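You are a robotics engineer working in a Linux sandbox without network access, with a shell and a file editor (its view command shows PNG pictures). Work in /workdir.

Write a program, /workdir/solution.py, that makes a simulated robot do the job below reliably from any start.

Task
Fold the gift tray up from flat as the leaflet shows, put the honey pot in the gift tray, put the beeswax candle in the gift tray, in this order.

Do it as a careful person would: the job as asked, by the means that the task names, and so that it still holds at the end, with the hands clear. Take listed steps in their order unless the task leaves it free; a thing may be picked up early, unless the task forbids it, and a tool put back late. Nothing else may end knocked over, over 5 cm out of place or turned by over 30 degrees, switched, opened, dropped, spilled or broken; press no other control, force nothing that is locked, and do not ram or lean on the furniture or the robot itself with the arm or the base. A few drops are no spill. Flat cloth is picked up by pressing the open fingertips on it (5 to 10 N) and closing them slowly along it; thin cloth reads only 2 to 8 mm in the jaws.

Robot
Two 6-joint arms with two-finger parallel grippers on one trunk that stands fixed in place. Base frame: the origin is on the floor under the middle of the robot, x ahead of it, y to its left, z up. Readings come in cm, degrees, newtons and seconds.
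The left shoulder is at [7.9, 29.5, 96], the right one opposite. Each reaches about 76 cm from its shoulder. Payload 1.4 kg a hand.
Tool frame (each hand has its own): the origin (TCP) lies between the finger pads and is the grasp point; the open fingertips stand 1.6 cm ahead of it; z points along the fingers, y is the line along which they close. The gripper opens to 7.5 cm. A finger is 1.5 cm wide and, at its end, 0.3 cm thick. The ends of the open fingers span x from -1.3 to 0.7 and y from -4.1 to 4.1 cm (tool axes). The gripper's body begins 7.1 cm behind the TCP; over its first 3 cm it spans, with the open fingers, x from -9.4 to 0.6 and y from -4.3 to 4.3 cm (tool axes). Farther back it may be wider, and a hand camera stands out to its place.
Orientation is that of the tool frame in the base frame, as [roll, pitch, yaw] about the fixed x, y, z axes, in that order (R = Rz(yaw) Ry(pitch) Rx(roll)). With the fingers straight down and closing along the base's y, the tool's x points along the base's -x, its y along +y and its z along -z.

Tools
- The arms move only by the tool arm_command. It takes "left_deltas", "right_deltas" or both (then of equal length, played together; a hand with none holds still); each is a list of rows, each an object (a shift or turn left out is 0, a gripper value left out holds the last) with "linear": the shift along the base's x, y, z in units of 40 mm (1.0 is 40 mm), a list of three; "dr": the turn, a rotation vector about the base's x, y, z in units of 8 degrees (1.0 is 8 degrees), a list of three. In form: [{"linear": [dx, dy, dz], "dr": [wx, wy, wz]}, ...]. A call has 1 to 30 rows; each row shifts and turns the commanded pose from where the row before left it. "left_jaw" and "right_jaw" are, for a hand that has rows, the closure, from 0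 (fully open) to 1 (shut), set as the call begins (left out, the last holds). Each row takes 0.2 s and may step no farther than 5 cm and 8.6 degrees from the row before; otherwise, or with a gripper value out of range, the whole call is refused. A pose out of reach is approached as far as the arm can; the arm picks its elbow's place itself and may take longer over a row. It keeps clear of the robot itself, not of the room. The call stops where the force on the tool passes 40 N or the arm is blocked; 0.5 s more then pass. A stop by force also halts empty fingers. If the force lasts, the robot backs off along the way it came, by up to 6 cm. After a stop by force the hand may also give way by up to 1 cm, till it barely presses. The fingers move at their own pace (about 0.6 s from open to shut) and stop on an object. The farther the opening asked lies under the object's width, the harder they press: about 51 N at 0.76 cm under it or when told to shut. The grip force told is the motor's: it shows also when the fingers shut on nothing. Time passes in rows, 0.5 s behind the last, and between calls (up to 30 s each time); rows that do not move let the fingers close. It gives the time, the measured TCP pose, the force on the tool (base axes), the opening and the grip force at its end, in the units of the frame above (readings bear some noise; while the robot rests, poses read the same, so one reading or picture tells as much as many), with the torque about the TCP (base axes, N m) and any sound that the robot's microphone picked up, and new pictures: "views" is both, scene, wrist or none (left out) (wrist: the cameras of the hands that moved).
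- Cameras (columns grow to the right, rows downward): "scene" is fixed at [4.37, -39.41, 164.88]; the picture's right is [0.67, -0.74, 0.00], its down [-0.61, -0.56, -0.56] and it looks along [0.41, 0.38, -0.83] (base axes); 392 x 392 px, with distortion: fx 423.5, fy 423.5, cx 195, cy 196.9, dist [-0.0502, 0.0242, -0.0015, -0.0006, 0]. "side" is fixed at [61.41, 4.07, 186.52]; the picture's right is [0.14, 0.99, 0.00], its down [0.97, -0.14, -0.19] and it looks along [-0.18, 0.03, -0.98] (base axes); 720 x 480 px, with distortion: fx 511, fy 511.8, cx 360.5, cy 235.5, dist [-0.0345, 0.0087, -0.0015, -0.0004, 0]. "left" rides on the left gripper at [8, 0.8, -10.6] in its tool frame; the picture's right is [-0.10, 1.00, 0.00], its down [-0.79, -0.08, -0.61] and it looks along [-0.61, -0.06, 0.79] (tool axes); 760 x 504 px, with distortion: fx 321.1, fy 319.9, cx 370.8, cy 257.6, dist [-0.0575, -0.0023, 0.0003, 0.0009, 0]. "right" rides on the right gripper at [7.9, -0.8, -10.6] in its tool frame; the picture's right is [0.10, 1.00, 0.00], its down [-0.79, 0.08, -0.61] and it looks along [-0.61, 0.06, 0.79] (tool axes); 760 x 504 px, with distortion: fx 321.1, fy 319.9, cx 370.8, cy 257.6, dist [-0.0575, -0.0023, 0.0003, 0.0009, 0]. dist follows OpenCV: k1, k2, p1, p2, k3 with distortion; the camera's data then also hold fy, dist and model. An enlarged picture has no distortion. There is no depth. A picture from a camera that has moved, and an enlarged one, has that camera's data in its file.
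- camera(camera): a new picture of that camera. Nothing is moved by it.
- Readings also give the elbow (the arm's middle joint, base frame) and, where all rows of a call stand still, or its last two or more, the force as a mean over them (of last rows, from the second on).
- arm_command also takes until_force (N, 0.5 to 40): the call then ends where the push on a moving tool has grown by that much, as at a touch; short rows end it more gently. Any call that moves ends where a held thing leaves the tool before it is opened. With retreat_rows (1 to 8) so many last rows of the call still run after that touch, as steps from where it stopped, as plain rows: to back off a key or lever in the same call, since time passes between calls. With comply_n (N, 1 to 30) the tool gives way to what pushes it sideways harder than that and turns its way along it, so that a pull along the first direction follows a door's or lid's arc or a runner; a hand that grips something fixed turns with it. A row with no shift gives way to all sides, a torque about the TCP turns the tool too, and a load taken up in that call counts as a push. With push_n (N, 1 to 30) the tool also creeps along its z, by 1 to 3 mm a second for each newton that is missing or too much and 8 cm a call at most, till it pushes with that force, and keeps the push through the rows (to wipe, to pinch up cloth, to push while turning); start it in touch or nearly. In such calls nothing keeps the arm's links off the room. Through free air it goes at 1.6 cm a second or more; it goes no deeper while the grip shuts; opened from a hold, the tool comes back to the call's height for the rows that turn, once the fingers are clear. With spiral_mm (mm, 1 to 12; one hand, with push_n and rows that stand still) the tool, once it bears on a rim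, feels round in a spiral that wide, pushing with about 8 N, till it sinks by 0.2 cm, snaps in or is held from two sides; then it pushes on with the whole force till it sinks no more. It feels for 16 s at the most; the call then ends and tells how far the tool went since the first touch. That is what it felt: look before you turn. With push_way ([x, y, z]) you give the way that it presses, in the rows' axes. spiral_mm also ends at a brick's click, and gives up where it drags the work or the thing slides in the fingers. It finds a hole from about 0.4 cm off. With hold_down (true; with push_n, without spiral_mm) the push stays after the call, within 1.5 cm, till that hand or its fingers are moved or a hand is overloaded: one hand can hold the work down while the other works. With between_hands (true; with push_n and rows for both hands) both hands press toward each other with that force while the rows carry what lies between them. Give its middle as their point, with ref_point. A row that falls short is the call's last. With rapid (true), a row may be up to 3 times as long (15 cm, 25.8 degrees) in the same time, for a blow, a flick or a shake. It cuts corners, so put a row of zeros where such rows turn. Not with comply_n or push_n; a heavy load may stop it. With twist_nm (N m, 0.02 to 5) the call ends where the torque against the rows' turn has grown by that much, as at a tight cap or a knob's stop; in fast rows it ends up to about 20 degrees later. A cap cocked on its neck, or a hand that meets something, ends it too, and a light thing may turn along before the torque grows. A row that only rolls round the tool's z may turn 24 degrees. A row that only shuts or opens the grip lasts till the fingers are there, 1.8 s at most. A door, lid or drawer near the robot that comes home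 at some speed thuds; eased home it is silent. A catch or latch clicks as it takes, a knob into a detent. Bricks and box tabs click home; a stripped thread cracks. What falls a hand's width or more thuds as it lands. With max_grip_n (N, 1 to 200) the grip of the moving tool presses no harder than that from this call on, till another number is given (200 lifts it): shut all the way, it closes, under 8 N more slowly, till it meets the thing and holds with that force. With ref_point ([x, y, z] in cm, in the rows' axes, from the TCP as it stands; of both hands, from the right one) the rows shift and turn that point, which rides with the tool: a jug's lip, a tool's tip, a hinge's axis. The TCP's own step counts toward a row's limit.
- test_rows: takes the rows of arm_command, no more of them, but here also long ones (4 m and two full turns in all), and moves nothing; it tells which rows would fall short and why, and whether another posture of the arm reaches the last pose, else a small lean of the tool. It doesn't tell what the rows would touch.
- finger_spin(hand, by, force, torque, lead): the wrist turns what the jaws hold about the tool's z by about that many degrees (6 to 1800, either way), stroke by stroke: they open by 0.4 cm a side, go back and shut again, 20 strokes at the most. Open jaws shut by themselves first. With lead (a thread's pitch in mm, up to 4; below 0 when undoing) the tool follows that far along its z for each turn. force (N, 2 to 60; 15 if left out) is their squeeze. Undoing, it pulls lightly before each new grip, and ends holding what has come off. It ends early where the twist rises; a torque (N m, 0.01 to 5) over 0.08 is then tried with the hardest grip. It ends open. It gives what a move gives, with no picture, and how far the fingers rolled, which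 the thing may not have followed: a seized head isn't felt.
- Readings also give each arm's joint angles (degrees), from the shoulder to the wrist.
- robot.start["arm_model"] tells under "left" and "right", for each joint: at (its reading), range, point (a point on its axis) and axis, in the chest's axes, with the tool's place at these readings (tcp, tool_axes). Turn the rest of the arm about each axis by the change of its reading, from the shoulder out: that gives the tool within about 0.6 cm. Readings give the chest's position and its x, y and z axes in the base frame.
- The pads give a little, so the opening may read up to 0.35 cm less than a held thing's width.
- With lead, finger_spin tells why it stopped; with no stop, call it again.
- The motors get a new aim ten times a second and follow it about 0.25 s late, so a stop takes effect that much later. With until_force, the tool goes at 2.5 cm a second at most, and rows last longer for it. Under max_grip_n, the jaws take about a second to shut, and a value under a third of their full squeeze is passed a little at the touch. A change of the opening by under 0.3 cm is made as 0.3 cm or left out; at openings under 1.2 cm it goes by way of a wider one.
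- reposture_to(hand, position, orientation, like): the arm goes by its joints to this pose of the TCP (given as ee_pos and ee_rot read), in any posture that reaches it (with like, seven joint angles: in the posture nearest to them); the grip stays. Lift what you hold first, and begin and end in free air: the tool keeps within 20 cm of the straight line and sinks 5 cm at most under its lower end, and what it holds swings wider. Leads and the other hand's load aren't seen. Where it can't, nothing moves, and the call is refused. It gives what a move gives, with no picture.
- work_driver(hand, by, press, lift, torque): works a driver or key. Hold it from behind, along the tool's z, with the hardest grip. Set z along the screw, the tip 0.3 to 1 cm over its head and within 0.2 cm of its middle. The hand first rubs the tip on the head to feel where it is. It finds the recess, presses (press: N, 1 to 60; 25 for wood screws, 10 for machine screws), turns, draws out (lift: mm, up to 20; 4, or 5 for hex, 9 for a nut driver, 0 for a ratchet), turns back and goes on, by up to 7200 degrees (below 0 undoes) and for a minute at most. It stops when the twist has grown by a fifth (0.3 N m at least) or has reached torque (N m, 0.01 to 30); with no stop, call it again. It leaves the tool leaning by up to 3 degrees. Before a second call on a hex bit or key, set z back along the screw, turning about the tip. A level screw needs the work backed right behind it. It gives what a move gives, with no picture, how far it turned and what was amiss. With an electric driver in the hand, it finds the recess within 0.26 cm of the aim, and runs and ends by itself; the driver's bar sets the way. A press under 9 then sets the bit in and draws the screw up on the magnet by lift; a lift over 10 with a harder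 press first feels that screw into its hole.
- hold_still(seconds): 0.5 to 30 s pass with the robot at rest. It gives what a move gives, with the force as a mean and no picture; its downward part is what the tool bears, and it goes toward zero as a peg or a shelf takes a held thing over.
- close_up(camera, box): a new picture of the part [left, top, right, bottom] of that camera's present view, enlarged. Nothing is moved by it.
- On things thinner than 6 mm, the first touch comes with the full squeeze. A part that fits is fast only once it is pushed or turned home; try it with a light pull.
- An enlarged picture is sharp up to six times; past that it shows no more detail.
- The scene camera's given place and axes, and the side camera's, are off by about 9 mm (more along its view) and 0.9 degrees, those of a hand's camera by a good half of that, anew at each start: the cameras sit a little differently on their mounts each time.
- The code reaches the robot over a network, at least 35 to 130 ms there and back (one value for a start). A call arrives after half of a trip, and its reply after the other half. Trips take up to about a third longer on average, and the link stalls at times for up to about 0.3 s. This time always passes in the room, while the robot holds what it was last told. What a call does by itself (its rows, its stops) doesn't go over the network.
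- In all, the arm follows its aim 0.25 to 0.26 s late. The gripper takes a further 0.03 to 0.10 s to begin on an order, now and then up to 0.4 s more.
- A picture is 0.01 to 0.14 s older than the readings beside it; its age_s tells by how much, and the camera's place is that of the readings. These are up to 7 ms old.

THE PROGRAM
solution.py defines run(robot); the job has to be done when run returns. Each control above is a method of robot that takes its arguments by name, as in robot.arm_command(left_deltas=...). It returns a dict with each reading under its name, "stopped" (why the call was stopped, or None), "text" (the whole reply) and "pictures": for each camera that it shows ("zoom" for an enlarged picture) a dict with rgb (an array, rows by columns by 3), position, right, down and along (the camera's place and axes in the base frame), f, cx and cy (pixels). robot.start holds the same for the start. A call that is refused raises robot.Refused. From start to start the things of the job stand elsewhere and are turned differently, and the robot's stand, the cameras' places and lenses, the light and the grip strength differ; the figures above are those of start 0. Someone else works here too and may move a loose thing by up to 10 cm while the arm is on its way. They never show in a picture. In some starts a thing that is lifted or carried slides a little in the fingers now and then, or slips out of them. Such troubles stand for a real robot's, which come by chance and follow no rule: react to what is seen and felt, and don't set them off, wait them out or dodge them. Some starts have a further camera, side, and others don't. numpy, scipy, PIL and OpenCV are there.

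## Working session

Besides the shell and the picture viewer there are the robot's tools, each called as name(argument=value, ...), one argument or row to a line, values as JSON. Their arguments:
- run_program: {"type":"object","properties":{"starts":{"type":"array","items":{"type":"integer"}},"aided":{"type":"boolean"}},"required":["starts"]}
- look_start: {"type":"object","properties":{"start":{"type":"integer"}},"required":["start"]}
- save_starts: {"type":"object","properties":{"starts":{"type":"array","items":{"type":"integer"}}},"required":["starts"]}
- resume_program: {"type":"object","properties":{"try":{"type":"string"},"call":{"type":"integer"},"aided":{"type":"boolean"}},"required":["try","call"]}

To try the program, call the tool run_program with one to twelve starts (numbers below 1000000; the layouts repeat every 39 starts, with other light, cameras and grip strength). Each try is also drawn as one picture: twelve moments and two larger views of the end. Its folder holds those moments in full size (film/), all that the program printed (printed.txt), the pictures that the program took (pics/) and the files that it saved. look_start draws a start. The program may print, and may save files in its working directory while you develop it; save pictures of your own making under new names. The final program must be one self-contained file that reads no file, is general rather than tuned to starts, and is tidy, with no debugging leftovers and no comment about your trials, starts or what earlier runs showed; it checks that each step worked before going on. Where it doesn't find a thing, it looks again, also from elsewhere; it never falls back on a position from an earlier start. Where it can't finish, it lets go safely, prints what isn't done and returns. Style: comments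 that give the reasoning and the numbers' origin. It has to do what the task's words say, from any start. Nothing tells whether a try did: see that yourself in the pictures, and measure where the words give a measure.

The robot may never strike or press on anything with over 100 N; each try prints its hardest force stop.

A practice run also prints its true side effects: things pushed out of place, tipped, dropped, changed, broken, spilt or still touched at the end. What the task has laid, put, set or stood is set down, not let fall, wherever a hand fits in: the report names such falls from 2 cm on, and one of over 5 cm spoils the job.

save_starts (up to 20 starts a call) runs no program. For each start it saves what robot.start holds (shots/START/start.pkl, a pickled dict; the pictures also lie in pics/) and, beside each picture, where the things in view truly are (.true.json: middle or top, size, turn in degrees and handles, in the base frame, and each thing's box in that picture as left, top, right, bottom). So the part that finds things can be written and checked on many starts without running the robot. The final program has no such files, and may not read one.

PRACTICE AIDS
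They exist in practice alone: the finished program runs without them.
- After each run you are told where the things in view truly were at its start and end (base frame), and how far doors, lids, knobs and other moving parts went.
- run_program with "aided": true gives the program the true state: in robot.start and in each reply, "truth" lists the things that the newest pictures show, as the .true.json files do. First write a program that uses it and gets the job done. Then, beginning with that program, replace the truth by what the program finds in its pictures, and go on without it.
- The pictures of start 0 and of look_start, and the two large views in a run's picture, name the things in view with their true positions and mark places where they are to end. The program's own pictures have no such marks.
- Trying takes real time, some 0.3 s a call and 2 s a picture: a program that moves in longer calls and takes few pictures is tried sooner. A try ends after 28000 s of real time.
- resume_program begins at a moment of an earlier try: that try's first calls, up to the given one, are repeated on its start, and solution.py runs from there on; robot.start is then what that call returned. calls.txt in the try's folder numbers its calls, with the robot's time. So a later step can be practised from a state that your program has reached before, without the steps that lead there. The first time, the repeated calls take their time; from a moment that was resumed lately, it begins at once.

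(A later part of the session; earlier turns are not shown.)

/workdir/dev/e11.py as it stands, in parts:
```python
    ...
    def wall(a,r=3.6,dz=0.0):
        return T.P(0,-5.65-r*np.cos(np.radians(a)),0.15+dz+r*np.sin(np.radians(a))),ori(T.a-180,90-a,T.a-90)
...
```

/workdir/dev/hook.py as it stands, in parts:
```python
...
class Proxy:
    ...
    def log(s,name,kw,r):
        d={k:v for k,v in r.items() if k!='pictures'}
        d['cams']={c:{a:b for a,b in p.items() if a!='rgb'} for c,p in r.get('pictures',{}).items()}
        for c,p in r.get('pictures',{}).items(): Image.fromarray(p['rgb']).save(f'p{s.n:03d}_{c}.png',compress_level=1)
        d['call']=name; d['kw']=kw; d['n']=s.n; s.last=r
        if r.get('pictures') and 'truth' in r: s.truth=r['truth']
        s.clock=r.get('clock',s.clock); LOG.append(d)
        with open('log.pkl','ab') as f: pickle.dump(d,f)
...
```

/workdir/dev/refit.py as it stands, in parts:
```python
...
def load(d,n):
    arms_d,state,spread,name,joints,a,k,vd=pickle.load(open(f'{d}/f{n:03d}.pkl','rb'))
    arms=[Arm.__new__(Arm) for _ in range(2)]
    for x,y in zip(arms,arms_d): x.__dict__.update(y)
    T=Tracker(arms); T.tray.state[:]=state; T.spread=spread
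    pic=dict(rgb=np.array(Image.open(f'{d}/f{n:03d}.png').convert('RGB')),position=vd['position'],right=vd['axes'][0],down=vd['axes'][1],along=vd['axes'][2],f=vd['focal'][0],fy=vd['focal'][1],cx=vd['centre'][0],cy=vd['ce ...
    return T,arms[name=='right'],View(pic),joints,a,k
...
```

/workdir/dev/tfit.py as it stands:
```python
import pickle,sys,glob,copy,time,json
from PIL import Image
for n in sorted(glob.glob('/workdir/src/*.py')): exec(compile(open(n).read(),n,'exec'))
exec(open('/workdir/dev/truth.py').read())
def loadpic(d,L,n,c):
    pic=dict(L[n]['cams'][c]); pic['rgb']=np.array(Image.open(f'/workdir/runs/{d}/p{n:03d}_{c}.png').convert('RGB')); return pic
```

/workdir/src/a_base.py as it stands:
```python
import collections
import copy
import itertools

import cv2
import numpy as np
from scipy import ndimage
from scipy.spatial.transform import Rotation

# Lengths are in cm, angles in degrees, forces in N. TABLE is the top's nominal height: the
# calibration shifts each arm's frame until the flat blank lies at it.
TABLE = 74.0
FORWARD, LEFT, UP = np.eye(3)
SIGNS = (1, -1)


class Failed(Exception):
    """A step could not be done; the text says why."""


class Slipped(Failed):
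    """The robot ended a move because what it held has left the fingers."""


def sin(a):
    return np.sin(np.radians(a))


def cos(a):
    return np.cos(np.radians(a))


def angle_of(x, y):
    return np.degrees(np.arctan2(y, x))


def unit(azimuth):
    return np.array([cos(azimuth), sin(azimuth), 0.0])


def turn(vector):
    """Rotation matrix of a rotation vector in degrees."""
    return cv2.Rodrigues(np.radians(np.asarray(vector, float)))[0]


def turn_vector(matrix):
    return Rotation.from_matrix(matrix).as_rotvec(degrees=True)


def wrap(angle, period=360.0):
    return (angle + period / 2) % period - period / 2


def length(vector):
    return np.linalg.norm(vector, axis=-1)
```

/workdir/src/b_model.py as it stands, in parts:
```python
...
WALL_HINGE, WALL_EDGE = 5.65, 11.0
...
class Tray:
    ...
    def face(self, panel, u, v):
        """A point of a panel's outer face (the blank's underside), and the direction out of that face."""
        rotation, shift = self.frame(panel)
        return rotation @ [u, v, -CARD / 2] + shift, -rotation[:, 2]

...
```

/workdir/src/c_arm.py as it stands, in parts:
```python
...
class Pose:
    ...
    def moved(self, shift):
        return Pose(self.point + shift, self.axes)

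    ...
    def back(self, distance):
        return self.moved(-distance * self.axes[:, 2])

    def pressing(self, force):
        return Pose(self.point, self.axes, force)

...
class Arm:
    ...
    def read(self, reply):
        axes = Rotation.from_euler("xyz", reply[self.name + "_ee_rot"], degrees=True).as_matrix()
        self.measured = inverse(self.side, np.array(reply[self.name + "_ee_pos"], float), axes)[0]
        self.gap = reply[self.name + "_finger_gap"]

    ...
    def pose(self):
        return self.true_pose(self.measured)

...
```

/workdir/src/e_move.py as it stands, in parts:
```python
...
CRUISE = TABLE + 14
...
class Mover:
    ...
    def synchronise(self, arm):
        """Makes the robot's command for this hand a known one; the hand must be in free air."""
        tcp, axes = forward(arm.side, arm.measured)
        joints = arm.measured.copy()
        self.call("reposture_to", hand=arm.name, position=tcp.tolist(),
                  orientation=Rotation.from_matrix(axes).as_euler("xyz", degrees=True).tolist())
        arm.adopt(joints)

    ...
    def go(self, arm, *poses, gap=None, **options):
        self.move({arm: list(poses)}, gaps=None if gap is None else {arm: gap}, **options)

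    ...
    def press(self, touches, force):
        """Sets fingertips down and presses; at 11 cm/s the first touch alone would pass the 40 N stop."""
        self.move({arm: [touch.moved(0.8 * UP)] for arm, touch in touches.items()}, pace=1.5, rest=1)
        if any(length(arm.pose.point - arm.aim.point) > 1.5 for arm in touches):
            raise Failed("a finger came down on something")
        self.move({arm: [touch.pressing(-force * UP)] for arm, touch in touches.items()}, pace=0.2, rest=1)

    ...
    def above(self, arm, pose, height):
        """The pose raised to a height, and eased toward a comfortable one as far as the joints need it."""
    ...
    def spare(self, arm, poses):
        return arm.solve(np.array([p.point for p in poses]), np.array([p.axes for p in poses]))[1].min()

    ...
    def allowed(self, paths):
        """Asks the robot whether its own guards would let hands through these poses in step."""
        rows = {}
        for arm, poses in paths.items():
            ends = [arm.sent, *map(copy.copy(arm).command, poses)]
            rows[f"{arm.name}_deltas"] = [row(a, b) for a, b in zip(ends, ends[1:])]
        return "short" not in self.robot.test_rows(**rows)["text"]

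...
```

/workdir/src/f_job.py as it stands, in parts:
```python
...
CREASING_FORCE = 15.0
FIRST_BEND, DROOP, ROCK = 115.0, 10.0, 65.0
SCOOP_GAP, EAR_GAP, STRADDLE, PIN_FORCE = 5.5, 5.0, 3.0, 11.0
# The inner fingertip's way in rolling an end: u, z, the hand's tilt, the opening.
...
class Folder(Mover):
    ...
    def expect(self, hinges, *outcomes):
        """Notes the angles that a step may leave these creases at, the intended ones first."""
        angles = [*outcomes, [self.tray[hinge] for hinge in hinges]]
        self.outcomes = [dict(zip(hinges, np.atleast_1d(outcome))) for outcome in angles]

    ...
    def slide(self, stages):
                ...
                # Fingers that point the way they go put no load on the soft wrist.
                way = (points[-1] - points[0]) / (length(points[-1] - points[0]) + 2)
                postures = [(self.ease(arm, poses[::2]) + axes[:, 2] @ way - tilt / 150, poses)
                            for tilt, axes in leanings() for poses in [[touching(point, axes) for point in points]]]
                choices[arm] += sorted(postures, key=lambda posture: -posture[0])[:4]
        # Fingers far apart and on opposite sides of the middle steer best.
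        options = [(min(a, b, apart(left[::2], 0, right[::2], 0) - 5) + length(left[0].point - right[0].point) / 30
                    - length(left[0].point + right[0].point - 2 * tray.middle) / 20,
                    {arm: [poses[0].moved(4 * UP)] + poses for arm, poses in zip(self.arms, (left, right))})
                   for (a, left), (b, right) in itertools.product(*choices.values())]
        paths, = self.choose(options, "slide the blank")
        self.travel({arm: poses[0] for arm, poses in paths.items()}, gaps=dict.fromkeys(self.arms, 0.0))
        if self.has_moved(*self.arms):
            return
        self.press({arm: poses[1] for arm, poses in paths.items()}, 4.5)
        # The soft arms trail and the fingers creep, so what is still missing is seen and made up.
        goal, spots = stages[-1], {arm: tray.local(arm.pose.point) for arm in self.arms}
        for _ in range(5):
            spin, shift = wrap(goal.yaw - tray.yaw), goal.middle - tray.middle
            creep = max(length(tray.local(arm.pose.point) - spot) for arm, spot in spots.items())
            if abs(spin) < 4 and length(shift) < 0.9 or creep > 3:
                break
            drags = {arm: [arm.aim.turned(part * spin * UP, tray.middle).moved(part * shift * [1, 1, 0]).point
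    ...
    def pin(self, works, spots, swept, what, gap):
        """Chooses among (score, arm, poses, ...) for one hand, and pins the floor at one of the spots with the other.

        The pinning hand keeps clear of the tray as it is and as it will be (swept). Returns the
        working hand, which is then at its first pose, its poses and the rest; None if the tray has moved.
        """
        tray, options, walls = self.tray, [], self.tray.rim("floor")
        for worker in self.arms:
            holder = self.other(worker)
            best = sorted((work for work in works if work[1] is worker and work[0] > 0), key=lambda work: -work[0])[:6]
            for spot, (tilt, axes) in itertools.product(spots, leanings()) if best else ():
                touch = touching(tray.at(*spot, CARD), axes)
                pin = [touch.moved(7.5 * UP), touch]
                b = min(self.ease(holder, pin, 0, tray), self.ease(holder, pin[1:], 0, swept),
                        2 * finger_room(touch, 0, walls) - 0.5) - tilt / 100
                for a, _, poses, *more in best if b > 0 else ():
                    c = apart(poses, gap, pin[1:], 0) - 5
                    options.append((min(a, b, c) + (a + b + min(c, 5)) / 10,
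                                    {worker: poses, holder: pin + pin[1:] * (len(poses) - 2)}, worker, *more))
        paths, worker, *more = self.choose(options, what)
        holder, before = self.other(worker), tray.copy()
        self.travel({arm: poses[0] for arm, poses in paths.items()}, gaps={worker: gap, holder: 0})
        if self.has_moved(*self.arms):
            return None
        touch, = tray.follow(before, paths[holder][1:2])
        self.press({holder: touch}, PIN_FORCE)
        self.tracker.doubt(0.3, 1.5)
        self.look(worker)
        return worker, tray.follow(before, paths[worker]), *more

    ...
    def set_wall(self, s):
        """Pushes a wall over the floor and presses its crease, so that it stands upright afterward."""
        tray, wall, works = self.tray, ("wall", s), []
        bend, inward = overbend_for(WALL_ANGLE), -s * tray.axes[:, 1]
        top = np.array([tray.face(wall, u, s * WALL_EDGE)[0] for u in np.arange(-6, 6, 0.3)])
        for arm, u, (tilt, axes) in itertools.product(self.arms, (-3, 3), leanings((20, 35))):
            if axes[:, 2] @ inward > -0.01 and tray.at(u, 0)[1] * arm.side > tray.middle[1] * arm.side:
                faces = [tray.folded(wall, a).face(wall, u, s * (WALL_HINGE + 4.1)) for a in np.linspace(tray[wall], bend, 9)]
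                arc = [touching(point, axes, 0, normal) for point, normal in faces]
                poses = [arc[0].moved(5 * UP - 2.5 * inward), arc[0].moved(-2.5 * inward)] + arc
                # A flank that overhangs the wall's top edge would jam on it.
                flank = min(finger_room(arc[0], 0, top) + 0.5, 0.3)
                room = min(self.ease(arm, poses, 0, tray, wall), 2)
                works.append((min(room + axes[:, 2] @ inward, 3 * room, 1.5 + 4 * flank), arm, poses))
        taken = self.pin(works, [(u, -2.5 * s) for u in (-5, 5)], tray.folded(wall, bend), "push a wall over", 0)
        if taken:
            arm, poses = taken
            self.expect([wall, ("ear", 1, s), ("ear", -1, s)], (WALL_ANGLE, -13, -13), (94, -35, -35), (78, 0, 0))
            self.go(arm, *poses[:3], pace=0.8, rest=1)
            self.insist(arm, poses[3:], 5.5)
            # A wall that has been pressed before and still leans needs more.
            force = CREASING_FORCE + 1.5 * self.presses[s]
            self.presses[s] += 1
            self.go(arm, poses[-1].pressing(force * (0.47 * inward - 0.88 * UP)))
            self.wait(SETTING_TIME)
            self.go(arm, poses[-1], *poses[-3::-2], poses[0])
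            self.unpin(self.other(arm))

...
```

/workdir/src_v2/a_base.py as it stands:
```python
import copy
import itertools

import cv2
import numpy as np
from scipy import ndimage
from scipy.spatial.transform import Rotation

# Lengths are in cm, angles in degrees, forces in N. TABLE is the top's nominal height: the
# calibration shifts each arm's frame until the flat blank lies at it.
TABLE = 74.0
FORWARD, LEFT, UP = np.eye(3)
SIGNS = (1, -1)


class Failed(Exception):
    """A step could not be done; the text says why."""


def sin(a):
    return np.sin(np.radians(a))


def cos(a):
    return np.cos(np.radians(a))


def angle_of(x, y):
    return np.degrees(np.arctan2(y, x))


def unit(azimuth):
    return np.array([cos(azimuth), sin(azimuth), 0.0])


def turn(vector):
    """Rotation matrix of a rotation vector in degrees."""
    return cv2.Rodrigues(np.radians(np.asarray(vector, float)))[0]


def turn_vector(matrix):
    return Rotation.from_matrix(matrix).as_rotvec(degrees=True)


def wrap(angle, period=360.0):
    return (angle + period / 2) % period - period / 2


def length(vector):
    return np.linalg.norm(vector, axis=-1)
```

```bash
cd /workdir && cat src/g_fill.py; cat mk.py; cat show.sh last.sh dry.sh; cat dev/hook.py 2>/dev/null; ls dev
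```

```text
# ---------------------------------------------------------------- filling the tray

# Each thing is gripped at this height: the pot at its middle, the domed candle where it is widest.
GRIP_HEIGHT = {"honey pot": 3.0, "beeswax candle": 1.4}
# The two stand this far from the middle of the tray, whose inside is 16 cm long.
SPOT = 3.6
LOW, OVER_THE_WALL = 1.8, END_HEIGHT + 2.4


def width_of(name):
    return 2 * SHAPES[name][..., 0].max()


class Job(Folder):
    def ways_in(self, name):
        """(score, arm, poses) to pick a thing up, carry it low to the tray, lift it over the wall and set it down."""
        tray, foot, ways = self.tray, self.things[name], []
        arm = self.arm(foot[1] - tray.middle[1])
        spot = max((tray.at(u, 0, CARD) for u in (-SPOT, SPOT)),
                   key=lambda spot: sum(length(spot - self.things[other]) for other in self.placed) - length(spot - foot) / 10)
        outside = [point for point in np.linspace(foot, spot, 40) if (abs(tray.local(point)[:2]) > [14, 11]).any()]
        beside = [foot, *outside][-1]
        # The fingers lean only about their closing line, so that the pads lie flat on the thing's sides.
        for camera, tilt in itertools.product(range(0, 360, 20), (0, 12, 24)):
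            grasp = Pose(foot + GRIP_HEIGHT[name] * UP, pointing(camera, tilt, camera + 180)).back(-0.7)
            pick = [grasp.back(9.5), grasp]
            a = self.ease(arm, pick, OPEN, tray, name)
            for spin in range(-100, 101, 20) if a > 0 else ():
                carry = [grasp.turned(part * spin * UP, foot).moved(place - foot + lift * UP) for part, place, lift in (
                    (0, foot, LOW), (0.5, (foot + beside) / 2, LOW), (1, beside, LOW), (1, beside, OVER_THE_WALL),
                    (1, spot, OVER_THE_WALL - CARD), (1, spot, 0))]
                b = self.ease(arm, carry[1:], width_of(name) + 1.6, tray, name)
                ways.append((min(a, b) + (a + b) / 10 - tilt / 100 - abs(spin) / 500 if b > 0 else b, arm, pick + carry))
        return ways

    def put_in(self, name):
        """Stands the pot or the candle in the tray."""
        tray, planned, width = self.tray, self.things[name], width_of(name)
        arm, poses = self.begin_alone(self.ways_in(name), f"put the {name} in the tray", OPEN)
        if name not in self.notice([self.picture(arm)[0]]):
            raise Failed(f"the {name} was not seen")
        shift = self.things[name] - planned
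        if length(shift) > 2.5:
            return
        hover, grasp, lifted = (pose.moved(shift) for pose in poses[:3])
        self.go(arm, hover, grasp.back(1.5), pace=1.2)
        self.go(arm, grasp, pace=0.4, rest=1)
        self.grip(arm, 0, 20)
        self.check_grip(arm, name)
        self.go(arm, lifted, pace=0.6)
        self.go(arm, *poses[3:5], pace=1.5)
        self.check_grip(arm, name)
        before = tray.copy()
        self.look(self.other(arm))
        rise, over, down = tray.follow(before, poses[5:])
        self.go(arm, rise, over, down.moved(2 * UP), rest=1)
        self.check_grip(arm, name)
        # Going 3 mm too far makes sure that the floor bears the thing before the fingers open.
        self.go(arm, down.moved(-0.3 * UP), pace=0.3, rest=2)
        self.check_grip(arm, name)
        self.things[name] = self.things[name] + (down.point - grasp.point) * [1, 1, 0]
        self.placed.append(name)
        self.grip(arm, width + 1.6)
        self.go(arm, over)

    def check_grip(self, arm, name):
        if abs(arm.gap - width_of(name)) > 0.8:
            raise Failed(f"the {name} is not in the fingers")

    def next_step(self):
        if len(self.things) < len(SHAPES):
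            return (self.survey,)
        return self.next_fold() or next(((self.put_in, name) for name in SHAPES if name not in self.placed), None)

    def back_off(self):
        """Opens what the fingers hold and takes both hands up and out of the work."""
        for arm in self.arms:
            if 0.08 < arm.gap < OPEN - 0.3:
                self.grip(arm, min(arm.gap + 2.0, OPEN))
        for arm in self.arms:
            if arm.pose.point[2] < CRUISE - 2:
                out = arm.pose.back(3)
                self.go(arm, arm.pose, *[self.above(arm, out, height) for height in (TABLE, TABLE + 9, CRUISE)])
            self.synchronise(arm)

    def attempt(self, action, *arguments):
        """Does one step, gets clear if it goes wrong, and looks at what has come of it. Tells whether all went well."""
        went_well = True
        try:
            action(*arguments)
        except Failed as failure:
            print(f"{action.__name__}: {failure}")
            went_well = False
            self.back_off()
        if self.edge is not None:
            self.review()
        return went_well

    def work(self):
        tries, failures = collections.Counter(), collections.Counter()
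        while step := self.next_step():
            name = (step[0].__name__, *(part for part in step[1:] if isinstance(part, (int, str))))
            tries[name] += 1
            if tries[name] > (12 if step[0] == self.slide else 6):
                raise Failed(f"{name[0]} did not succeed")
            self.variety = 1 + 0.5 * failures[name]
            failures[name] += not self.attempt(*step)


def run(robot):
    job = Job(robot)
    try:
        job.work()
        print("The tray is folded, with the honey pot and the beeswax candle in it.")
    except Failed as failure:
        left = ["folding the tray"] * (not all(map(job.locked, SIGNS))) + [f"putting the {name} in" for name in SHAPES if name not in job.placed]
        print(f"Stopped because {failure}. Not done: {', '.join(left)}.")
import sys,glob,pickle,base64,zlib
# mk.py final | mk.py K1 [run K0]: builds solution.py
s=''.join(open(f).read() for f in sorted(glob.glob('src/*.py')))
if sys.argv[1]!='final':
    state,k0,n0='',0,0
    if len(sys.argv)>2:
        d=glob.glob(f'runs/{sys.argv[2]}*')[0]; k0=int(sys.argv[3]); b=open(f'{d}/state{k0}.pkl','rb').read(); n0=pickle.loads(b)[0]
        state=base64.b64encode(zlib.compress(b)).decode(); print('resume',d[5:],'call',n0)
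    s+=open('dev/truth.py').read()+f'STATE={state!r}\nK0={k0}\nK1={sys.argv[1]}\nN0={n0}\n'+open('dev/hook.py').read()
import os
if os.environ.get("X"): s+=open("dev/"+os.environ["X"]+".py").read()
open('solution.py','w').write(s); compile(s,'solution.py','exec')
#!/bin/bash
# show.sh n [filter-out regex]: the out.txt of the last n runs from a step on
for d in $(/workdir/last.sh ${1:-1}); do echo "## $d"; sed -n "/=== step ${2:-0} /,\$p" $d/out.txt | grep -v -E "${3:-survey:}" | grep -v -E '^\s+(~|\^|File "solution.py", line [0-9]+, in (run|move)$)' | cut -c1-${4:-190}; done
#!/bin/bash
ls -d /workdir/runs/* | sort -t/ -k4 -n | tail -${1:-1}
#!/bin/bash
cd /workdir; python3 dev/dry.py ${1:-30} $(seq 0 2 38) > /tmp/a & python3 dev/dry.py ${1:-30} $(seq 1 2 37) > /tmp/b; wait; cat /tmp/a /tmp/b | sort -n | sed -E 's/no posture was found to//; s/, (.)[a-z]* / \1/g' | cut -c1-200

# ======== development hook
import pickle,time,traceback,base64,zlib
from PIL import Image
OUT=open('out.txt','w'); LOG=[]
def say(*a): print(*a,file=OUT,flush=True)
class Proxy:
    def __init__(s,robot): s._r=robot; s.start=robot.start; s.Refused=robot.Refused; s.n=N0; s.truth=robot.start.get('truth'); s.clock=robot.start.get('clock',0); s.log('start',{},robot.start)
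    def log(s,name,kw,r):
        d={k:v for k,v in r.items() if k!='pictures'}
        d['cams']={c:{a:b for a,b in p.items() if a!='rgb'} for c,p in r.get('pictures',{}).items()}
        for c,p in r.get('pictures',{}).items(): Image.fromarray(p['rgb']).save(f'p{s.n:03d}_{c}.png',compress_level=1)
        d['call']=name; d['kw']=kw; d['n']=s.n; s.last=r
        if r.get('pictures') and 'truth' in r: s.truth=r['truth']
        s.clock=r.get('clock',s.clock); LOG.append(d)
        with open('log.pkl','ab') as f: pickle.dump(d,f)
    def __getattr__(s,name):
        def f(**kw):
            try: r=getattr(s._r,name)(**kw)
            except s.Refused as e: say('REFUSED',name,e); raise
            s.n+=1; s.log(name,kw,r)
            if name=='test_rows' and 'short' in r['text']: say('   test',r['text'][:8],r['text'][r['text'].find('('):][:90])
            x=[f'{k}={v}' for k,v in r.items() if ('reach' in k or 'heard' in k or k=='stopped') and v]
            if x: say('   !!',s.n,x)
            return r
        return f
def st(t):
    f=lambda k:'/'.join('%d'%round(t[h]) if t[h]==t[h] else '?' for h in HINGES if h[0] in k)
    s=t.state; return (f'({s[0]:.1f},{s[1]:.1f},{s[2]-74:.1f}) l{np.round(s[3])+0:.0f},{np.round(s[4])+0:.0f} y{s[5]:.1f} W{f("wall")} E{f("ear")} O{f(("outer","top","inner"))}').replace(' E0/0/0/0','').replace(' O0/0/0/0/0/0','').replace(' l0,0','').replace(' W0/0','')
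def install(job):
    P=job.robot; fit0=Tracker.fit; move0=Mover.move; choose0=Mover.choose
    def fit(self,arm,view,joints,*a,**k):
        pre=pickle.dumps(([x.__dict__ for x in self.arms],self.tray.state,self.spread,arm.name,joints,a,k,{x:y for x,y in view.__dict__.items() if np.size(y)<20}))
        ok=fit0(self,arm,view,joints,*a,**k); fit.n+=1
        open(f'f{fit.n:03d}.pkl','wb').write(pre); Image.fromarray(view.rgb).save(f'f{fit.n:03d}.png',compress_level=1)
        Image.fromarray(draw(view,self.tray)).save(f'o{fit.n:03d}.jpg',quality=85)
        T=st(true_tray(P.truth,self.tray)) if P.truth else ''
        say(f'{P.n} fit{fit.n}',arm.name[0],'ok' if ok else 'BAD','%d/%d m%.0f'%(self.quality[1],self.quality[0],self.quality[2]),st(self.tray),*(['| T',T] if T!=fit.T else [])); fit.T=T
        return ok
    fit.n=0; fit.T=''; Tracker.fit=fit
    def move(self,paths,*a,**k):
        try: return move0(self,paths,*a,**k)
        finally:
            who=traceback.extract_stack(limit=6); who=[w for w in who[:-1] if w.name not in('go','grip','travel','pinch','nudge')][-1]
            for arm in {**paths,**(k.get('gaps') or {})}:
                e=inverse(arm.side,*arm.sent)[0]-arm.measured
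                say(f'{P.n} t{P.clock:.0f} {who.name}:{who.lineno}',arm.name[0],','.join('%.1f'%x for x in arm.aim.point-[0,0,74]),'off',','.join('%.1f'%x for x in arm.pose.point-arm.aim.point),'%.0f°'%length(turn_vector(arm.pose.axes@arm.aim.axes.T)),'gap',arm.gap,*(['%.0fN'%P.last[arm.name+'_finger_force']] if arm.gap>0.5 and P.last.get(arm.name+'_finger_force',0)>1 else []),*(['F',np.round(arm.force)] if arm.force.any() else []))
                with open('lag.pkl','ab') as f: pickle.dump((arm.name,arm.planned,arm.way,e,arm.force,k.get('pace',1),k.get('rest',0),who.name,who.lineno),f)
    Mover.move=move
    def choose(self,options,what,*a,**k):
        options=list(options); r=choose0(self,options,what,*a,**k); sc=[o[0] for o in options if o[1] is r[0]]
        say('   choose',what,len(options),'best %.1f took %.1f'%(max(o[0] for o in options),sc[0]),[x for x in r[1:] if isinstance(x,(tuple,int,float))],*[f'{arm.name[0]} cam{angle_of(*p[-1].axes[:2,0]):.0f} tilt{np.degrees(np.arccos(-p[-1].axes[2,2])):.0f} way{angle_of(*p[-1].axes[:2,2]):.0f}' for arm,p in r[0].items()]); return r
    Mover.choose=choose
    notice0=Mover.notice
    def notice(self,*a,**k):
        t=time.time(); r=notice0(self,*a,**k); T={t['name']:t.get('centre') for t in P.truth or []}
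        say('   notice',*[f"{n[0]}{'' if n in r else '?'} {f[:2]} T{T.get(n)}" for n,f in self.things.items()],'%.1fs'%(time.time()-t)); return r
    Mover.notice=notice
    def peek(self,arm):
        self.robot.camera(camera=self.other(arm).name)
        ends=[self.tray.local(arm.pose.point+k*arm.gap/2*arm.pose.axes[:,1]) for k in (1,-1)]
        say('   peek',P.n,'tips',*['%.1f,%.1f,%.1f'%tuple(x) for x in sorted(ends,key=lambda x:abs(x[0]))],st(true_tray(P.truth,self.tray)).replace('nan','?') if P.truth else '')
    Mover.peek=peek
def checkpoint(job,k):
    d={a:b for a,b in job.__dict__.items() if a!='robot'}
    open(f'state{k}.pkl','wb').write(pickle.dumps((job.robot.n,flat(d)))); say(f'=== step {k} call {job.robot.n} t{job.robot.clock:.0f}')
def flat(d):
    T=d['tracker']; r={k:v for k,v in d.items() if k not in('arms','tracker','tray')}
    return dict(rest=r,arms=[a.__dict__ for a in d['arms']],tray=T.tray.state,spread=T.spread)
def run(robot):
    P=Proxy(robot)
    if STATE:
        s=pickle.loads(zlib.decompress(base64.b64decode(STATE)))[1]; job=Job.__new__(Job); job.robot=P; job.__dict__.update(presses={1:0,-1:0},clicked=set(),placed=[],variety=1.0,dice=np.random.default_rng(0),outcomes=[{}]); job.arms=[Arm.__new__(Arm) for _ in range(2)]
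        for a,d in zip(job.arms,s['arms']): a.__dict__.update(d)
        job.tracker=Tracker(job.arms); job.tray=job.tracker.tray; job.tray.state[:]=s['tray']; job.tracker.spread=s['spread']; job.__dict__.update(s['rest'])
    else: job=Job(P)
    install(job)
    attempt0=Job.attempt; count=[K0]
    class Done(Exception): pass
    def attempt(self,action,*args):
        checkpoint(job,count[0])
        if count[0]>=K1: raise Done
        count[0]+=1; tag=[x for x in args if isinstance(x,(int,str))]; say('>>>',action.__name__,tag)
        def f(*a):
            try: action(*a)
            except Failed as e:
                w=[x for x in traceback.extract_tb(e.__traceback__) if x.name not in('f','move','go','nudge','grip')]
                say('FAILED',e,*[f'{x.name}:{x.lineno}' for x in w]); raise
        f.__name__=action.__name__
        r=attempt0(self,f,*args); say('<<<',st(job.tray),'| T',st(true_tray(P.truth,job.tray)) if P.truth else '','edge %.1f'%(job.edge or 0)); return r
    Job.attempt=attempt
    try: job.work(); checkpoint(job,count[0]); print('finished after',count[0],'steps'); say('FINISHED')
    except Done: print('reached step',count[0])
    except Exception as e:
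        say(traceback.format_exc()); print('GAVE UP in step',count[0]-1,e)
cam.py
dry.py
e1.py
e10.py
e11.py
e12.py
e13.py
e2.py
e3.py
e4.py
e5.py
e6.py
e7.py
e8.py
e9.py
hook.py
imp.py
kin.py
lib0.py
load.py
probe.py
refit.py
t1.py
t2.py
t3.py
tfit.py
truth.py
w_ear.py
why.py
x1.py
x2.py
x3.py
```

```bash
cd /workdir && sed -n 262,283p src/f_job.py; cat dev/dry.py; cat dev/truth.py; cat dev/load.py; tail -40 runs/046_start3/out.txt | cut -c1-220
```

```text
                touch = touching(point, pointing(180, tilt, 180 - hand.side * way))
                poses = [touch.moved(3 * UP), touch, touch.moved(-0.35 * lever * UP)]
                # The nearer to the robot, the more the hand has to lean back over the rising blank.
                shy = max(17.5 - 0.11 * tilt * cos(way) - touch.point[0], 0)
                presses.append((min(self.ease(presser, poses), 1.5) + lever / 2 - max(tilt - 22, 0) / 20 - shy, poses, lever))
            options += [(min(a, apart(scoop[1:], SCOOP_GAP, press[1:], 0) - 3) + b / 2, {hand: scoop, presser: press},
                         hand, ("wall", s), lever)
                        for a, scoop in self.scoops(hand, s, (3 * far, 5.5 * far)) for b, press, lever in presses]
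        paths, hand, wall, lever = self.choose(options, "seesaw the blank")
        presser = self.other(hand)
        self.travel({arm: poses[0] for arm, poses in paths.items()}, gaps={hand: SCOOP_GAP, presser: 0})
        if self.has_moved(*self.arms):
            return
        self.move({arm: poses[1:2] for arm, poses in paths.items()}, pace=0.5)
        # The soft arm goes little more than half of the way that it is sent against the card.
        self.scoop(hand, wall, paths[hand][2], np.array([self.edge, 0, TABLE]), -LEFT,
                   lambda more: self.go(presser, presser.aim.moved(-1.8 * lever * sin(more) * UP), pace=0.3, rest=1))
        self.go(presser, presser.aim.moved(2 * UP), pace=0.5)
        self.withdraw(presser, 3)
        self.stand_up(hand, wall)

    def take(self, arm, panel, hold):
# dry run of the planning on all layouts: the tray does what the program expects
exec(open('/workdir/dev/tfit.py').read())
import traceback
LAY=np.load('/workdir/layouts.npy')
class Dry(Job):
    def __init__(s,k,verbose):
        class R: start=pickle.load(open(f'/workdir/shots/{k}/start.pkl','rb'))
        Job.__init__(s,R); s.k=k; s.log=[]; s.verbose=verbose; s.rows=0
        _,edge,dx,y,yaw,px,py,cx,cy,*_=LAY[k]; s.edge=edge
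        s.tray.state[[0,1,5]]=edge+dx,y,wrap(yaw,180)
        s.things={'honey pot':np.array([edge+px,py,74]),'beeswax candle':np.array([edge+cx,cy,74])}
        rng=np.random.default_rng(k+SEED)
        for a in s.arms: a.error[6:12]=rng.normal(size=6)*[1,1,1,1.5,1.5,2]*0.8
        s.park(*s.arms)
    def call(s,control,**kw):
        for a in s.arms:
            a.measured=a.planned.copy()
            if a.name+'_jaw' in kw: a.gap=max(0.2,7.5*(1-kw[a.name+'_jaw']))
        s.rows+=max([len(v) for k,v in kw.items() if 'deltas' in k]+[0])+2.5+5*kw.get('seconds',0)
        s.heard+='click'
        return {'stopped':None}
    def look(s,*a,guesses=({},),**k):
        s.looks=getattr(s,'looks',0)+len(a)
        for h,x in guesses[0].items(): s.tray[h]=x
        return []
    def picture(s,arm): return None,None
    def notice(s,*a,**k): return list(s.things)
    def check_grip(s,*a): pass
    def peek(s,arm): pass
    def allowed(s,paths): return True
    def choose(s,options,what,*a,**k):
        options=list(options); t=time.time()
        r=Job.choose(s,options,what,*a,**k); best=max(o[0] for o in options)
        s.log.append('%s %.1f'%(what.split()[0],best))
        if s.verbose: print('   ',what,len(options),'%.1f'%best,[x for x in r[1:] if isinstance(x,(tuple,int,float))],*[f'{arm.name[0]} {p[-1].point} cam{angle_of(*p[-1].axes[:2,0]):.0f} tilt{np.degrees(np.arccos(-p[-1].axes[2,2])):.0f} way{angle_of(*p[-1].axes[:2,2]):.0f}' for arm,p in r[0].items()])
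        return r
SEED=0
def find_table_edge(*a): return None
if __name__=='__main__':
    k1=int(sys.argv[1]); ks=[int(x) for x in sys.argv[2:]] or range(39)
    for k in ks:
        t=time.time(); j=Dry(k,len(ks)<3)
        try:
            for _ in range(k1):
                step=j.next_step()
                if not step: break
                step[0](*step[1:]); j.review()
            r='ok'
        except Failed as e:
            r='FAILED '+str(e)
            if len(ks)<3: traceback.print_exc()
        print(k,'e%.0f'%j.edge,'(%.0f,%.0f)'%tuple(j.tray.middle[:2]),r,'|',', '.join(j.log),'| %.0fs cpu %.0fs'%(j.rows*0.2,time.time()-t),flush=True)
np.set_printoptions(precision=2,suppress=True,linewidth=220)
TN={('wall',-1):'front wall',('wall',1):'back wall'}
for e,en in((-1,'left'),(1,'right')):
    for s,sn in((-1,'front'),(1,'back')): TN['ear',e,s]=f'{en} {sn} ear'
    TN['outer',e]=f'{en} outer wall'; TN['top',e]=f'{en} wall top'; TN['inner',e]=f'{en} inner wall'
def true_tray(truth,like=None):
    """truth as a Tray; with like, in that tray's sense of u (nan where unseen)"""
    T={t['name'].replace('gift tray ',''):t for t in truth}
    g=T.get('gift tray',{'centre':[np.nan]*3,'yaw':np.nan,'tilt':np.nan})
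    tr=Tray(np.r_[g['centre'][:2],g['centre'][2]-0.1,g['tilt'],0,g['yaw'],np.full(12,np.nan)]); f=1
    if like is not None:
        votes=[]
        for h,n in TN.items():
            if n in T and h[0] in('wall','outer'):
                l=like.local(np.array(T[n]['pivot'])); votes.append(np.sign(l[1 if h[0]=='wall' else 0])*h[1])
        if (abs(wrap(g['yaw']-like.yaw))>90 if 'gift tray' in T else sum(votes)<0): f=-1; tr.state[5]=wrap(tr.yaw+180)
    for h,n in TN.items():
        if n in T: tr[(h[0],)+tuple(f*x for x in h[1:])]=T[n]['now']
    return tr
def draw(view,tray,reach=3):
    im=view.rgb.copy(); us,fo,px,nm,sd=match_edges(view,tray,reach)
    P=view.project(edge_points(tray,sd)[0])
    for p,u,f in zip(P,us,fo):
        if u: cv2.circle(im,(int(round(p[0])),int(round(p[1]))),1,(0,255,0) if f else (255,0,0),-1)
    return im
# exec this: job_at(run,k) gives a Dry job in the state of a checkpoint
import sys; _a=sys.argv; __n=__name__; __name__='x'; exec(open('/workdir/dev/dry.py').read()); __name__=__n
h=open('/workdir/dev/hook.py').read(); exec(h[h.index('def st(t)'):h.index('def install')])
np.set_printoptions(precision=1,suppress=True,linewidth=200)
def job_at(run,k):
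    d=glob.glob(f'/workdir/runs/{run}*')[0]; s=pickle.load(open(f'{d}/state{k}.pkl','rb'))[1]; j=Dry(3,True)
    for a,x in zip(j.arms,s['arms']): a.__dict__.update(x)
    j.tray.state[:]=s['tray']; j.tracker.spread=s['spread']; j.__dict__.update(s['rest']); print(st(j.tray)); return j
  File "solution.py", line 1374, in pin
    self.press({holder: touch}, PIN_FORCE)
    ~~~~~~~~~~^^^^^^^^^^^^^^^^^^^^^^^^^^^^
  File "solution.py", line 850, in press
    self.move({arm: [touch.pressing(-force * UP)] for arm, touch in touches.items()}, pace=0.2, rest=1)
    ~~~~~~~~~^^^^^^^^^^^^^^^^^^^^^^^^^^^^^^^^^^^^^^^^^^^^^^^^^^^^^^^^^^^^^^^^^^^^^^^^^^^^^^^^^^^^^^^^^^
  File "solution.py", line 1723, in move
    try: return move0(self,paths,*a,**k)
                ~~~~~^^^^^^^^^^^^^^^^^^^
  File "solution.py", line 836, in move
    raise (Slipped if "left the tool" in trouble else Failed)(f"a move ended early ({trouble})")
<run_path>.Failed: a move ended early (left hand out of reach, approached as far as the arm can)

During handling of the above exception, another exception occurred:

Traceback (most recent call last):
  File "solution.py", line 1773, in run
    try: job.work(); checkpoint(job,count[0]); print('finished after',count[0],'steps'); say('FINISHED')
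         ~~~~~~~~^^
  File "solution.py", line 1642, in work
    failures[name] += not self.attempt(*step)
                          ~~~~~~~~~~~~^^^^^^^
  File "solution.py", line 1771, in attempt
    r=attempt0(self,f,*args); say('<<<',st(job.tray),'| T',st(true_tray(P.truth,job.tray)) if P.truth else '','edge %.1f'%(job.edge or 0)); return r
  File "solution.py", line 1629, in attempt
    self.back_off()
    ~~~~~~~~~~~~~^^
  File "solution.py", line 1618, in back_off
    self.go(arm, arm.pose, *[self.above(arm, out, height) for height in (TABLE, TABLE + 9, CRUISE)])
    ~~~~~~~^^^^^^^^^^^^^^^^^^^^^^^^^^^^^^^^^^^^^^^^^^^^^^^^^^^^^^^^^^^^^^^^^^^^^^^^^^^^^^^^^^^^^^^^^
  File "solution.py", line 839, in go
    self.move({arm: list(poses)}, gaps=None if gap is None else {arm: gap}, **options)
    ~~~~~~~~~^^^^^^^^^^^^^^^^^^^^^^^^^^^^^^^^^^^^^^^^^^^^^^^^^^^^^^^^^^^^^^^^^^^^^^^^^
  File "solution.py", line 1723, in move
    try: return move0(self,paths,*a,**k)
                ~~~~~^^^^^^^^^^^^^^^^^^^
  File "solution.py", line 836, in move
    raise (Slipped if "left the tool" in trouble else Failed)(f"a move ended early ({trouble})")
<run_path>.Failed: a move ended early (left hand out of reach, approached as far as the arm can)
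```

```bash
cd /workdir && grep -v "^ *File\|^ *~\|^    " runs/046_start3/out.txt | cut -c1-220 | tail -30; cat lg.py; python3 - <<'E'
import pickle
f=open('/workdir/runs/046_start3/log.pkl','rb')
L=[]
try:
    while 1: L.append(pickle.load(f))
except EOFError: pass
for d in L[-5:]:
    print(d['n'],d['call'],{k:(len(v) if isinstance(v,list) else v) for k,v in d['kw'].items()})
    print({k:v for k,v in d.items() if k not in('kw','cams','truth','text') and not k.startswith('right') and not k.startswith('chest')})
    print(d['text'][:900])
E
```

```text
=== step 21 call 420 t668
>>> roll_end [-1]
   choose roll an end 200 best 0.9 took 0.9 [] r cam176 tilt0 way0 l cam-176 tilt28 way-45
422 t671 pin:1370 r 33.5,-20.0,11.0 off -0.3,0.2,-0.0 1° gap 0.0
422 t671 pin:1370 l 33.5,3.9,8.1 off -0.6,0.0,-0.4 1° gap 0.0
424 fit1 l ok 104/170 m2 (35.0,-0.0,0.0) y85.9 W80/86 E81/86/84/84 O90/88/88/32/2/2 | T (33.8,-0.5,0.0) y85.0 W88/88 E90/82/90/85 O89/88/91/32/1/1
424 fit2 r ok 131/165 m5 (35.0,-0.1,0.0) y85.8 W80/86 E81/86/84/84 O90/88/88/32/1/1
425 t673 press:847 l 33.5,3.8,1.5 off -0.5,-0.0,-0.3 1° gap 0.0
   !! 426 ["left hand out of reach, approached as far as the arm can=row 7 (row 7: the arm would meet the robot's body; short by 0.5 cm and 1.0 degrees)"]
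426 t675 press:850 l 32.6,4.3,0.5 off 0.0,0.0,0.0 0° gap 0.0
FAILED a move ended early (left hand out of reach, approached as far as the arm can) roll_end:1472 pin:1374 press:850
   !! 427 ["left hand out of reach, approached as far as the arm can=row 2 (row 2: the arm would meet the robot's body; short by 1.3 cm and 1.0 degrees)"]
427 t676 back_off:1618 l 32.6,4.3,0.5 off 0.0,0.0,0.0 0° gap 0.0
Traceback (most recent call last):
<run_path>.Failed: a move ended early (left hand out of reach, approached as far as the arm can)

During handling of the above exception, another exception occurred:

Traceback (most recent call last):
<run_path>.Failed: a move ended early (left hand out of reach, approached as far as the arm can)

import pickle,sys,glob
def many(f):
    with open(f,'rb') as h:
        while True:
            try: yield pickle.load(h)
            except EOFError: return
d=glob.glob(f'/workdir/runs/{sys.argv[1]}*')[0]; keys=sys.argv[4:]
for r in many(d+'/log.pkl'):
    if int(sys.argv[2])<=r['n']<=int(sys.argv[3]): print(r['n'],r['call'],*[r.get(k) for k in keys])
423 camera {'camera': 'left'}
{'stopped': None, 'taken': '', 'call': 'camera', 'n': 423}
taken
424 camera {'camera': 'right'}
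{'stopped': None, 'taken': '', 'call': 'camera', 'n': 424}
taken
425 arm_command {'left_deltas': 6}
{'stopped': None, 'clock': 673.2, 'left_ee_pos': [31.16, 3.47, 76.74], 'left_ee_rot': [-159.1, 18.4, -174.7], 'left_force': [0.7, 0.2, 2.5], 'left_wrist_torque': [0.02, 0.08, -0.03], 'left_finger_gap': 0.0, 'left_finger_force': 41.3, 'left_joint angles': [40.9, 25.4, 0.0, 132.3, -5.3, 88.1, 43.2], 'left_elbow': [16.09, 21.3, 119.8], "left joints allow a turn about the tool's z of": [170.0, -70.0], 'call': 'arm_command', 'n': 425}
clock: 673.2
left_ee_pos: [31.16, 3.47, 76.74]
left_ee_rot: [-159.1, 18.4, -174.7]
left_force: [0.7, 0.2, 2.5]
left_wrist_torque: [0.02, 0.08, -0.03]
left_finger_gap: 0.0
left_finger_force: 41.3
left_joint angles: [40.9, 25.4, 0.0, 132.3, -5.3, 88.1, 43.2]
left_elbow: [16.09, 21.3, 119.8]
right_ee_pos: [31.5, -20.97, 86.18]
right_ee_rot: [160.0, -4.7, 175.5]
right_force: [-0.3, 1.7, 2.2]
right_wrist_torque: [0.03, 0.06, -0.06]
right_finger_gap: 0.0
right_finger_force: 43.9
right_joint angles: [5.4, 15.7, 0.0, 118.1, 47.2, 69.5, 10.6]
right_elbow: [15.1, -29.11, 121.41]
left joints allow a turn about the tool's z of: [170.0, -70.0]
chest position: [-0.01, 0.0, 96.0]
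chest axes: [[1.0, 0.0, 0.0], [0.0, 1.0, 0.0], [0.0, 0.0, 1.0]]
426 arm_command {'left_deltas': 14}
{'stopped': None, 'clock': 675.2, 'left_ee_pos': [30.79, 3.92, 76.07], 'left_ee_rot': [-160.0, 17.9, -174.9], 'left_force': [0.5, -0.1, 7.2], 'left_wrist_torque': [0.12, 0.17, -0.06], 'left_finger_gap': 0.0, 'left_finger_force': 41.6, 'left_joint angles': [40.9, 26.2, 0.0, 133.0, -5.7, 88.3, 43.2], 'left_elbow': [16.3, 21.12, 119.7], 'left hand out of reach, approached as far as the arm can': "row 7 (row 7: the arm would meet the robot's body; short by 0.5 cm and 1.0 degrees)", "left joints allow a turn about the tool's z of": [170.0, -70.0], 'call': 'arm_command', 'n': 426}
clock: 675.2
left_ee_pos: [30.79, 3.92, 76.07]
left_ee_rot: [-160.0, 17.9, -174.9]
left_force: [0.5, -0.1, 7.2]
left_wrist_torque: [0.12, 0.17, -0.06]
left_finger_gap: 0.0
left_finger_force: 41.6
left_joint angles: [40.9, 26.2, 0.0, 133.0, -5.7, 88.3, 43.2]
left_elbow: [16.3, 21.12, 119.7]
left hand out of reach, approached as far as the arm can: row 7 (row 7: the arm would meet the robot's body; short by 0.5 cm and 1.0 degrees)
right_ee_pos: [31.49, -20.98, 86.16]
right_ee_rot: [160.0, -4.7, 175.5]
right_force: [-0.3, 0.8, 1.8]
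right_wrist_torque: [0.05, 0.1, -0.04]
right_finger_gap: 0.0
right_finger_force: 44.2
right_joint angles: [5.4, 15.7, 0.0, 118.1, 47.2, 69.5, 10.6]
right_elbow: [15.1, -29.11, 121.41]
left joints allow a turn about the tool's z of: [170.0, -70.0]
chest position: [-0.01, 0.0, 96.0]
chest axes: [[1.0, 0.0, 0.0001], [0.0, 1.0, 0.0], [-0.0001, 0.0, 1.0]]
427 arm_command {'left_deltas': 16}
{'stopped': None, 'clock': 676.1, 'left_ee_pos': [30.79, 3.91, 76.06], 'left_ee_rot': [-160.0, 18.0, -174.9], 'left_force': [-0.2, 0.0, 7.0], 'left_wrist_torque': [0.13, 0.18, -0.07], 'left_finger_gap': 0.0, 'left_finger_force': 41.2, 'left_joint angles': [40.9, 26.2, 0.0, 133.0, -5.7, 88.3, 43.2], 'left_elbow': [16.3, 21.12, 119.7], 'left hand out of reach, approached as far as the arm can': "row 2 (row 2: the arm would meet the robot's body; short by 1.3 cm and 1.0 degrees)", "left joints allow a turn about the tool's z of": [170.0, -70.0], 'call': 'arm_command', 'n': 427}
clock: 676.1
left_ee_pos: [30.79, 3.91, 76.06]
left_ee_rot: [-160.0, 18.0, -174.9]
left_force: [-0.2, 0.0, 7.0]
left_wrist_torque: [0.13, 0.18, -0.07]
left_finger_gap: 0.0
left_finger_force: 41.2
left_joint angles: [40.9, 26.2, 0.0, 133.0, -5.7, 88.3, 43.2]
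left_elbow: [16.3, 21.12, 119.7]
left hand out of reach, approached as far as the arm can: row 2 (row 2: the arm would meet the robot's body; short by 1.3 cm and 1.0 degrees)
right_ee_pos: [31.48, -20.99, 86.16]
right_ee_rot: [160.0, -4.7, 175.4]
right_force: [-0.3, 1.1, 2.4]
right_wrist_torque: [-0.01, 0.1, -0.07]
right_finger_gap: 0.0
right_finger_force: 44.7
right_joint angles: [5.4, 15.7, 0.0, 118.2, 47.2, 69.5, 10.6]
right_elbow: [15.1, -29.11, 121.41]
left joints allow a turn about the tool's z of: [170.0, -70.0]
chest position: [-0.02, 0.0, 96.0]
chest axes: [[1.0, 0.0, 0.0001], [0.0, 1.0, 0.0], [-0.0001, 0.0, 1.0]]
```

```bash
cd /workdir && python3 - <<'E'
import re
def sub(f,a,b,n=1):
    s=open(f).read(); assert s.count(a)>=1,(f,a); open(f,'w').write(s.replace(a,b) if n==0 else s.replace(a,b,n))
sub('src/f_job.py','''                                    {worker: poses, holder: pin + pin[1:] * (len(poses) - 2)}, worker, *more))''',
'''                                    {worker: poses, holder: pin + [touch.pressing(-PIN_FORCE * UP)] * (len(poses) - 2)},
                                    worker, *more))''')
sub('src/f_job.py','''        top = np.array([tray.face(wall, u, s * WALL_EDGE)[0] for u in np.arange(-6, 6, 0.3)])
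''','''        top = np.array([tray.face(wall, u, s * WALL_EDGE)[0] for u in np.arange(-6, 6, 0.3)])
        # The push is aimed at the crease's far side, so that it does not shove the tray. A wall that has
        # been pressed before and still leans needs more.
        push = (CREASING_FORCE + 1.5 * self.presses[s]) * (0.47 * inward - 0.88 * UP)
''')
sub('src/f_job.py','''1.5 + 4 * flank), arm, poses))''','''1.5 + 4 * flank), arm, poses + [arc[-1].pressing(push)]))''')
sub('src/f_job.py','''            arm, poses = taken
            self.expect([wall, ("ear", 1, s)''','''            arm, (*poses, _) = taken
            self.expect([wall, ("ear", 1, s)''')
sub('src/f_job.py','''            # A wall that has been pressed before and still leans needs more.
            force = CREASING_FORCE + 1.5 * self.presses[s]
            self.presses[s] += 1
            self.go(arm, poses[-1].pressing(force * (0.47 * inward - 0.88 * UP)))
''','''            self.presses[s] += 1
            self.go(arm, poses[-1].pressing(push))
''')
sub('src/f_job.py','''        # The push is aimed at the crease's far side, so that it does not shove the tray. A wall that has
        # been pressed before and still leans needs more.
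''','''        # The push is square to the overbent wall. A wall that has been pressed before and still leans needs more.
''')
sub('src/f_job.py','''{arm: [poses[0].moved(4 * UP)] + poses for arm, poses in zip(self.arms, (left, right))})''',
'''{arm: [poses[0].moved(4 * UP)] + [pose.pressing(-SLIDING_FORCE * UP) for pose in poses]
                     for arm, poses in zip(self.arms, (left, right))})''')
sub('src/f_job.py','''self.press({arm: poses[1] for arm, poses in paths.items()}, 4.5)''','''self.press({arm: poses[1] for arm, poses in paths.items()}, SLIDING_FORCE)''')
sub('src/f_job.py','''SCOOP_GAP, EAR_GAP, STRADDLE, PIN_FORCE = 5.5, 5.0, 3.0, 11.0''','''SCOOP_GAP, EAR_GAP, STRADDLE = 5.5, 5.0, 3.0
SLIDING_FORCE, PIN_FORCE = 4.5, 11.0''')
sub('src/g_fill.py','''            if arm.pose.point[2] < CRUISE - 2:
                out = arm.pose.back(3)
                self.go(arm, arm.pose, *[self.above(arm, out, height) for height in (TABLE, TABLE + 9, CRUISE)])
            self.synchronise(arm)
''','''            # Straight back along the fingers is best; near the robot's body or the other hand it may be barred.
            for out in [arm.pose.back(3), *(arm.pose.moved([x, y * arm.side, 3]) for x, y in ((0, 0), (2, 0), (1, 2)))]:
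                way = [self.above(arm, out, height) for height in (TABLE, TABLE + 9, CRUISE)]
                if arm.pose.point[2] < CRUISE - 3 and self.spare(arm, way) > 0 and self.allowed({arm: way}):
                    with contextlib.suppress(Failed):
                        self.go(arm, *way, pace=1.5)
            with contextlib.suppress(Failed):
                self.synchronise(arm)
''')
sub('src/a_base.py','import copy\n','import contextlib\nimport copy\n')
E
python3 mk.py 60 045 21
```

```text
resume 045_start3 call 420
```

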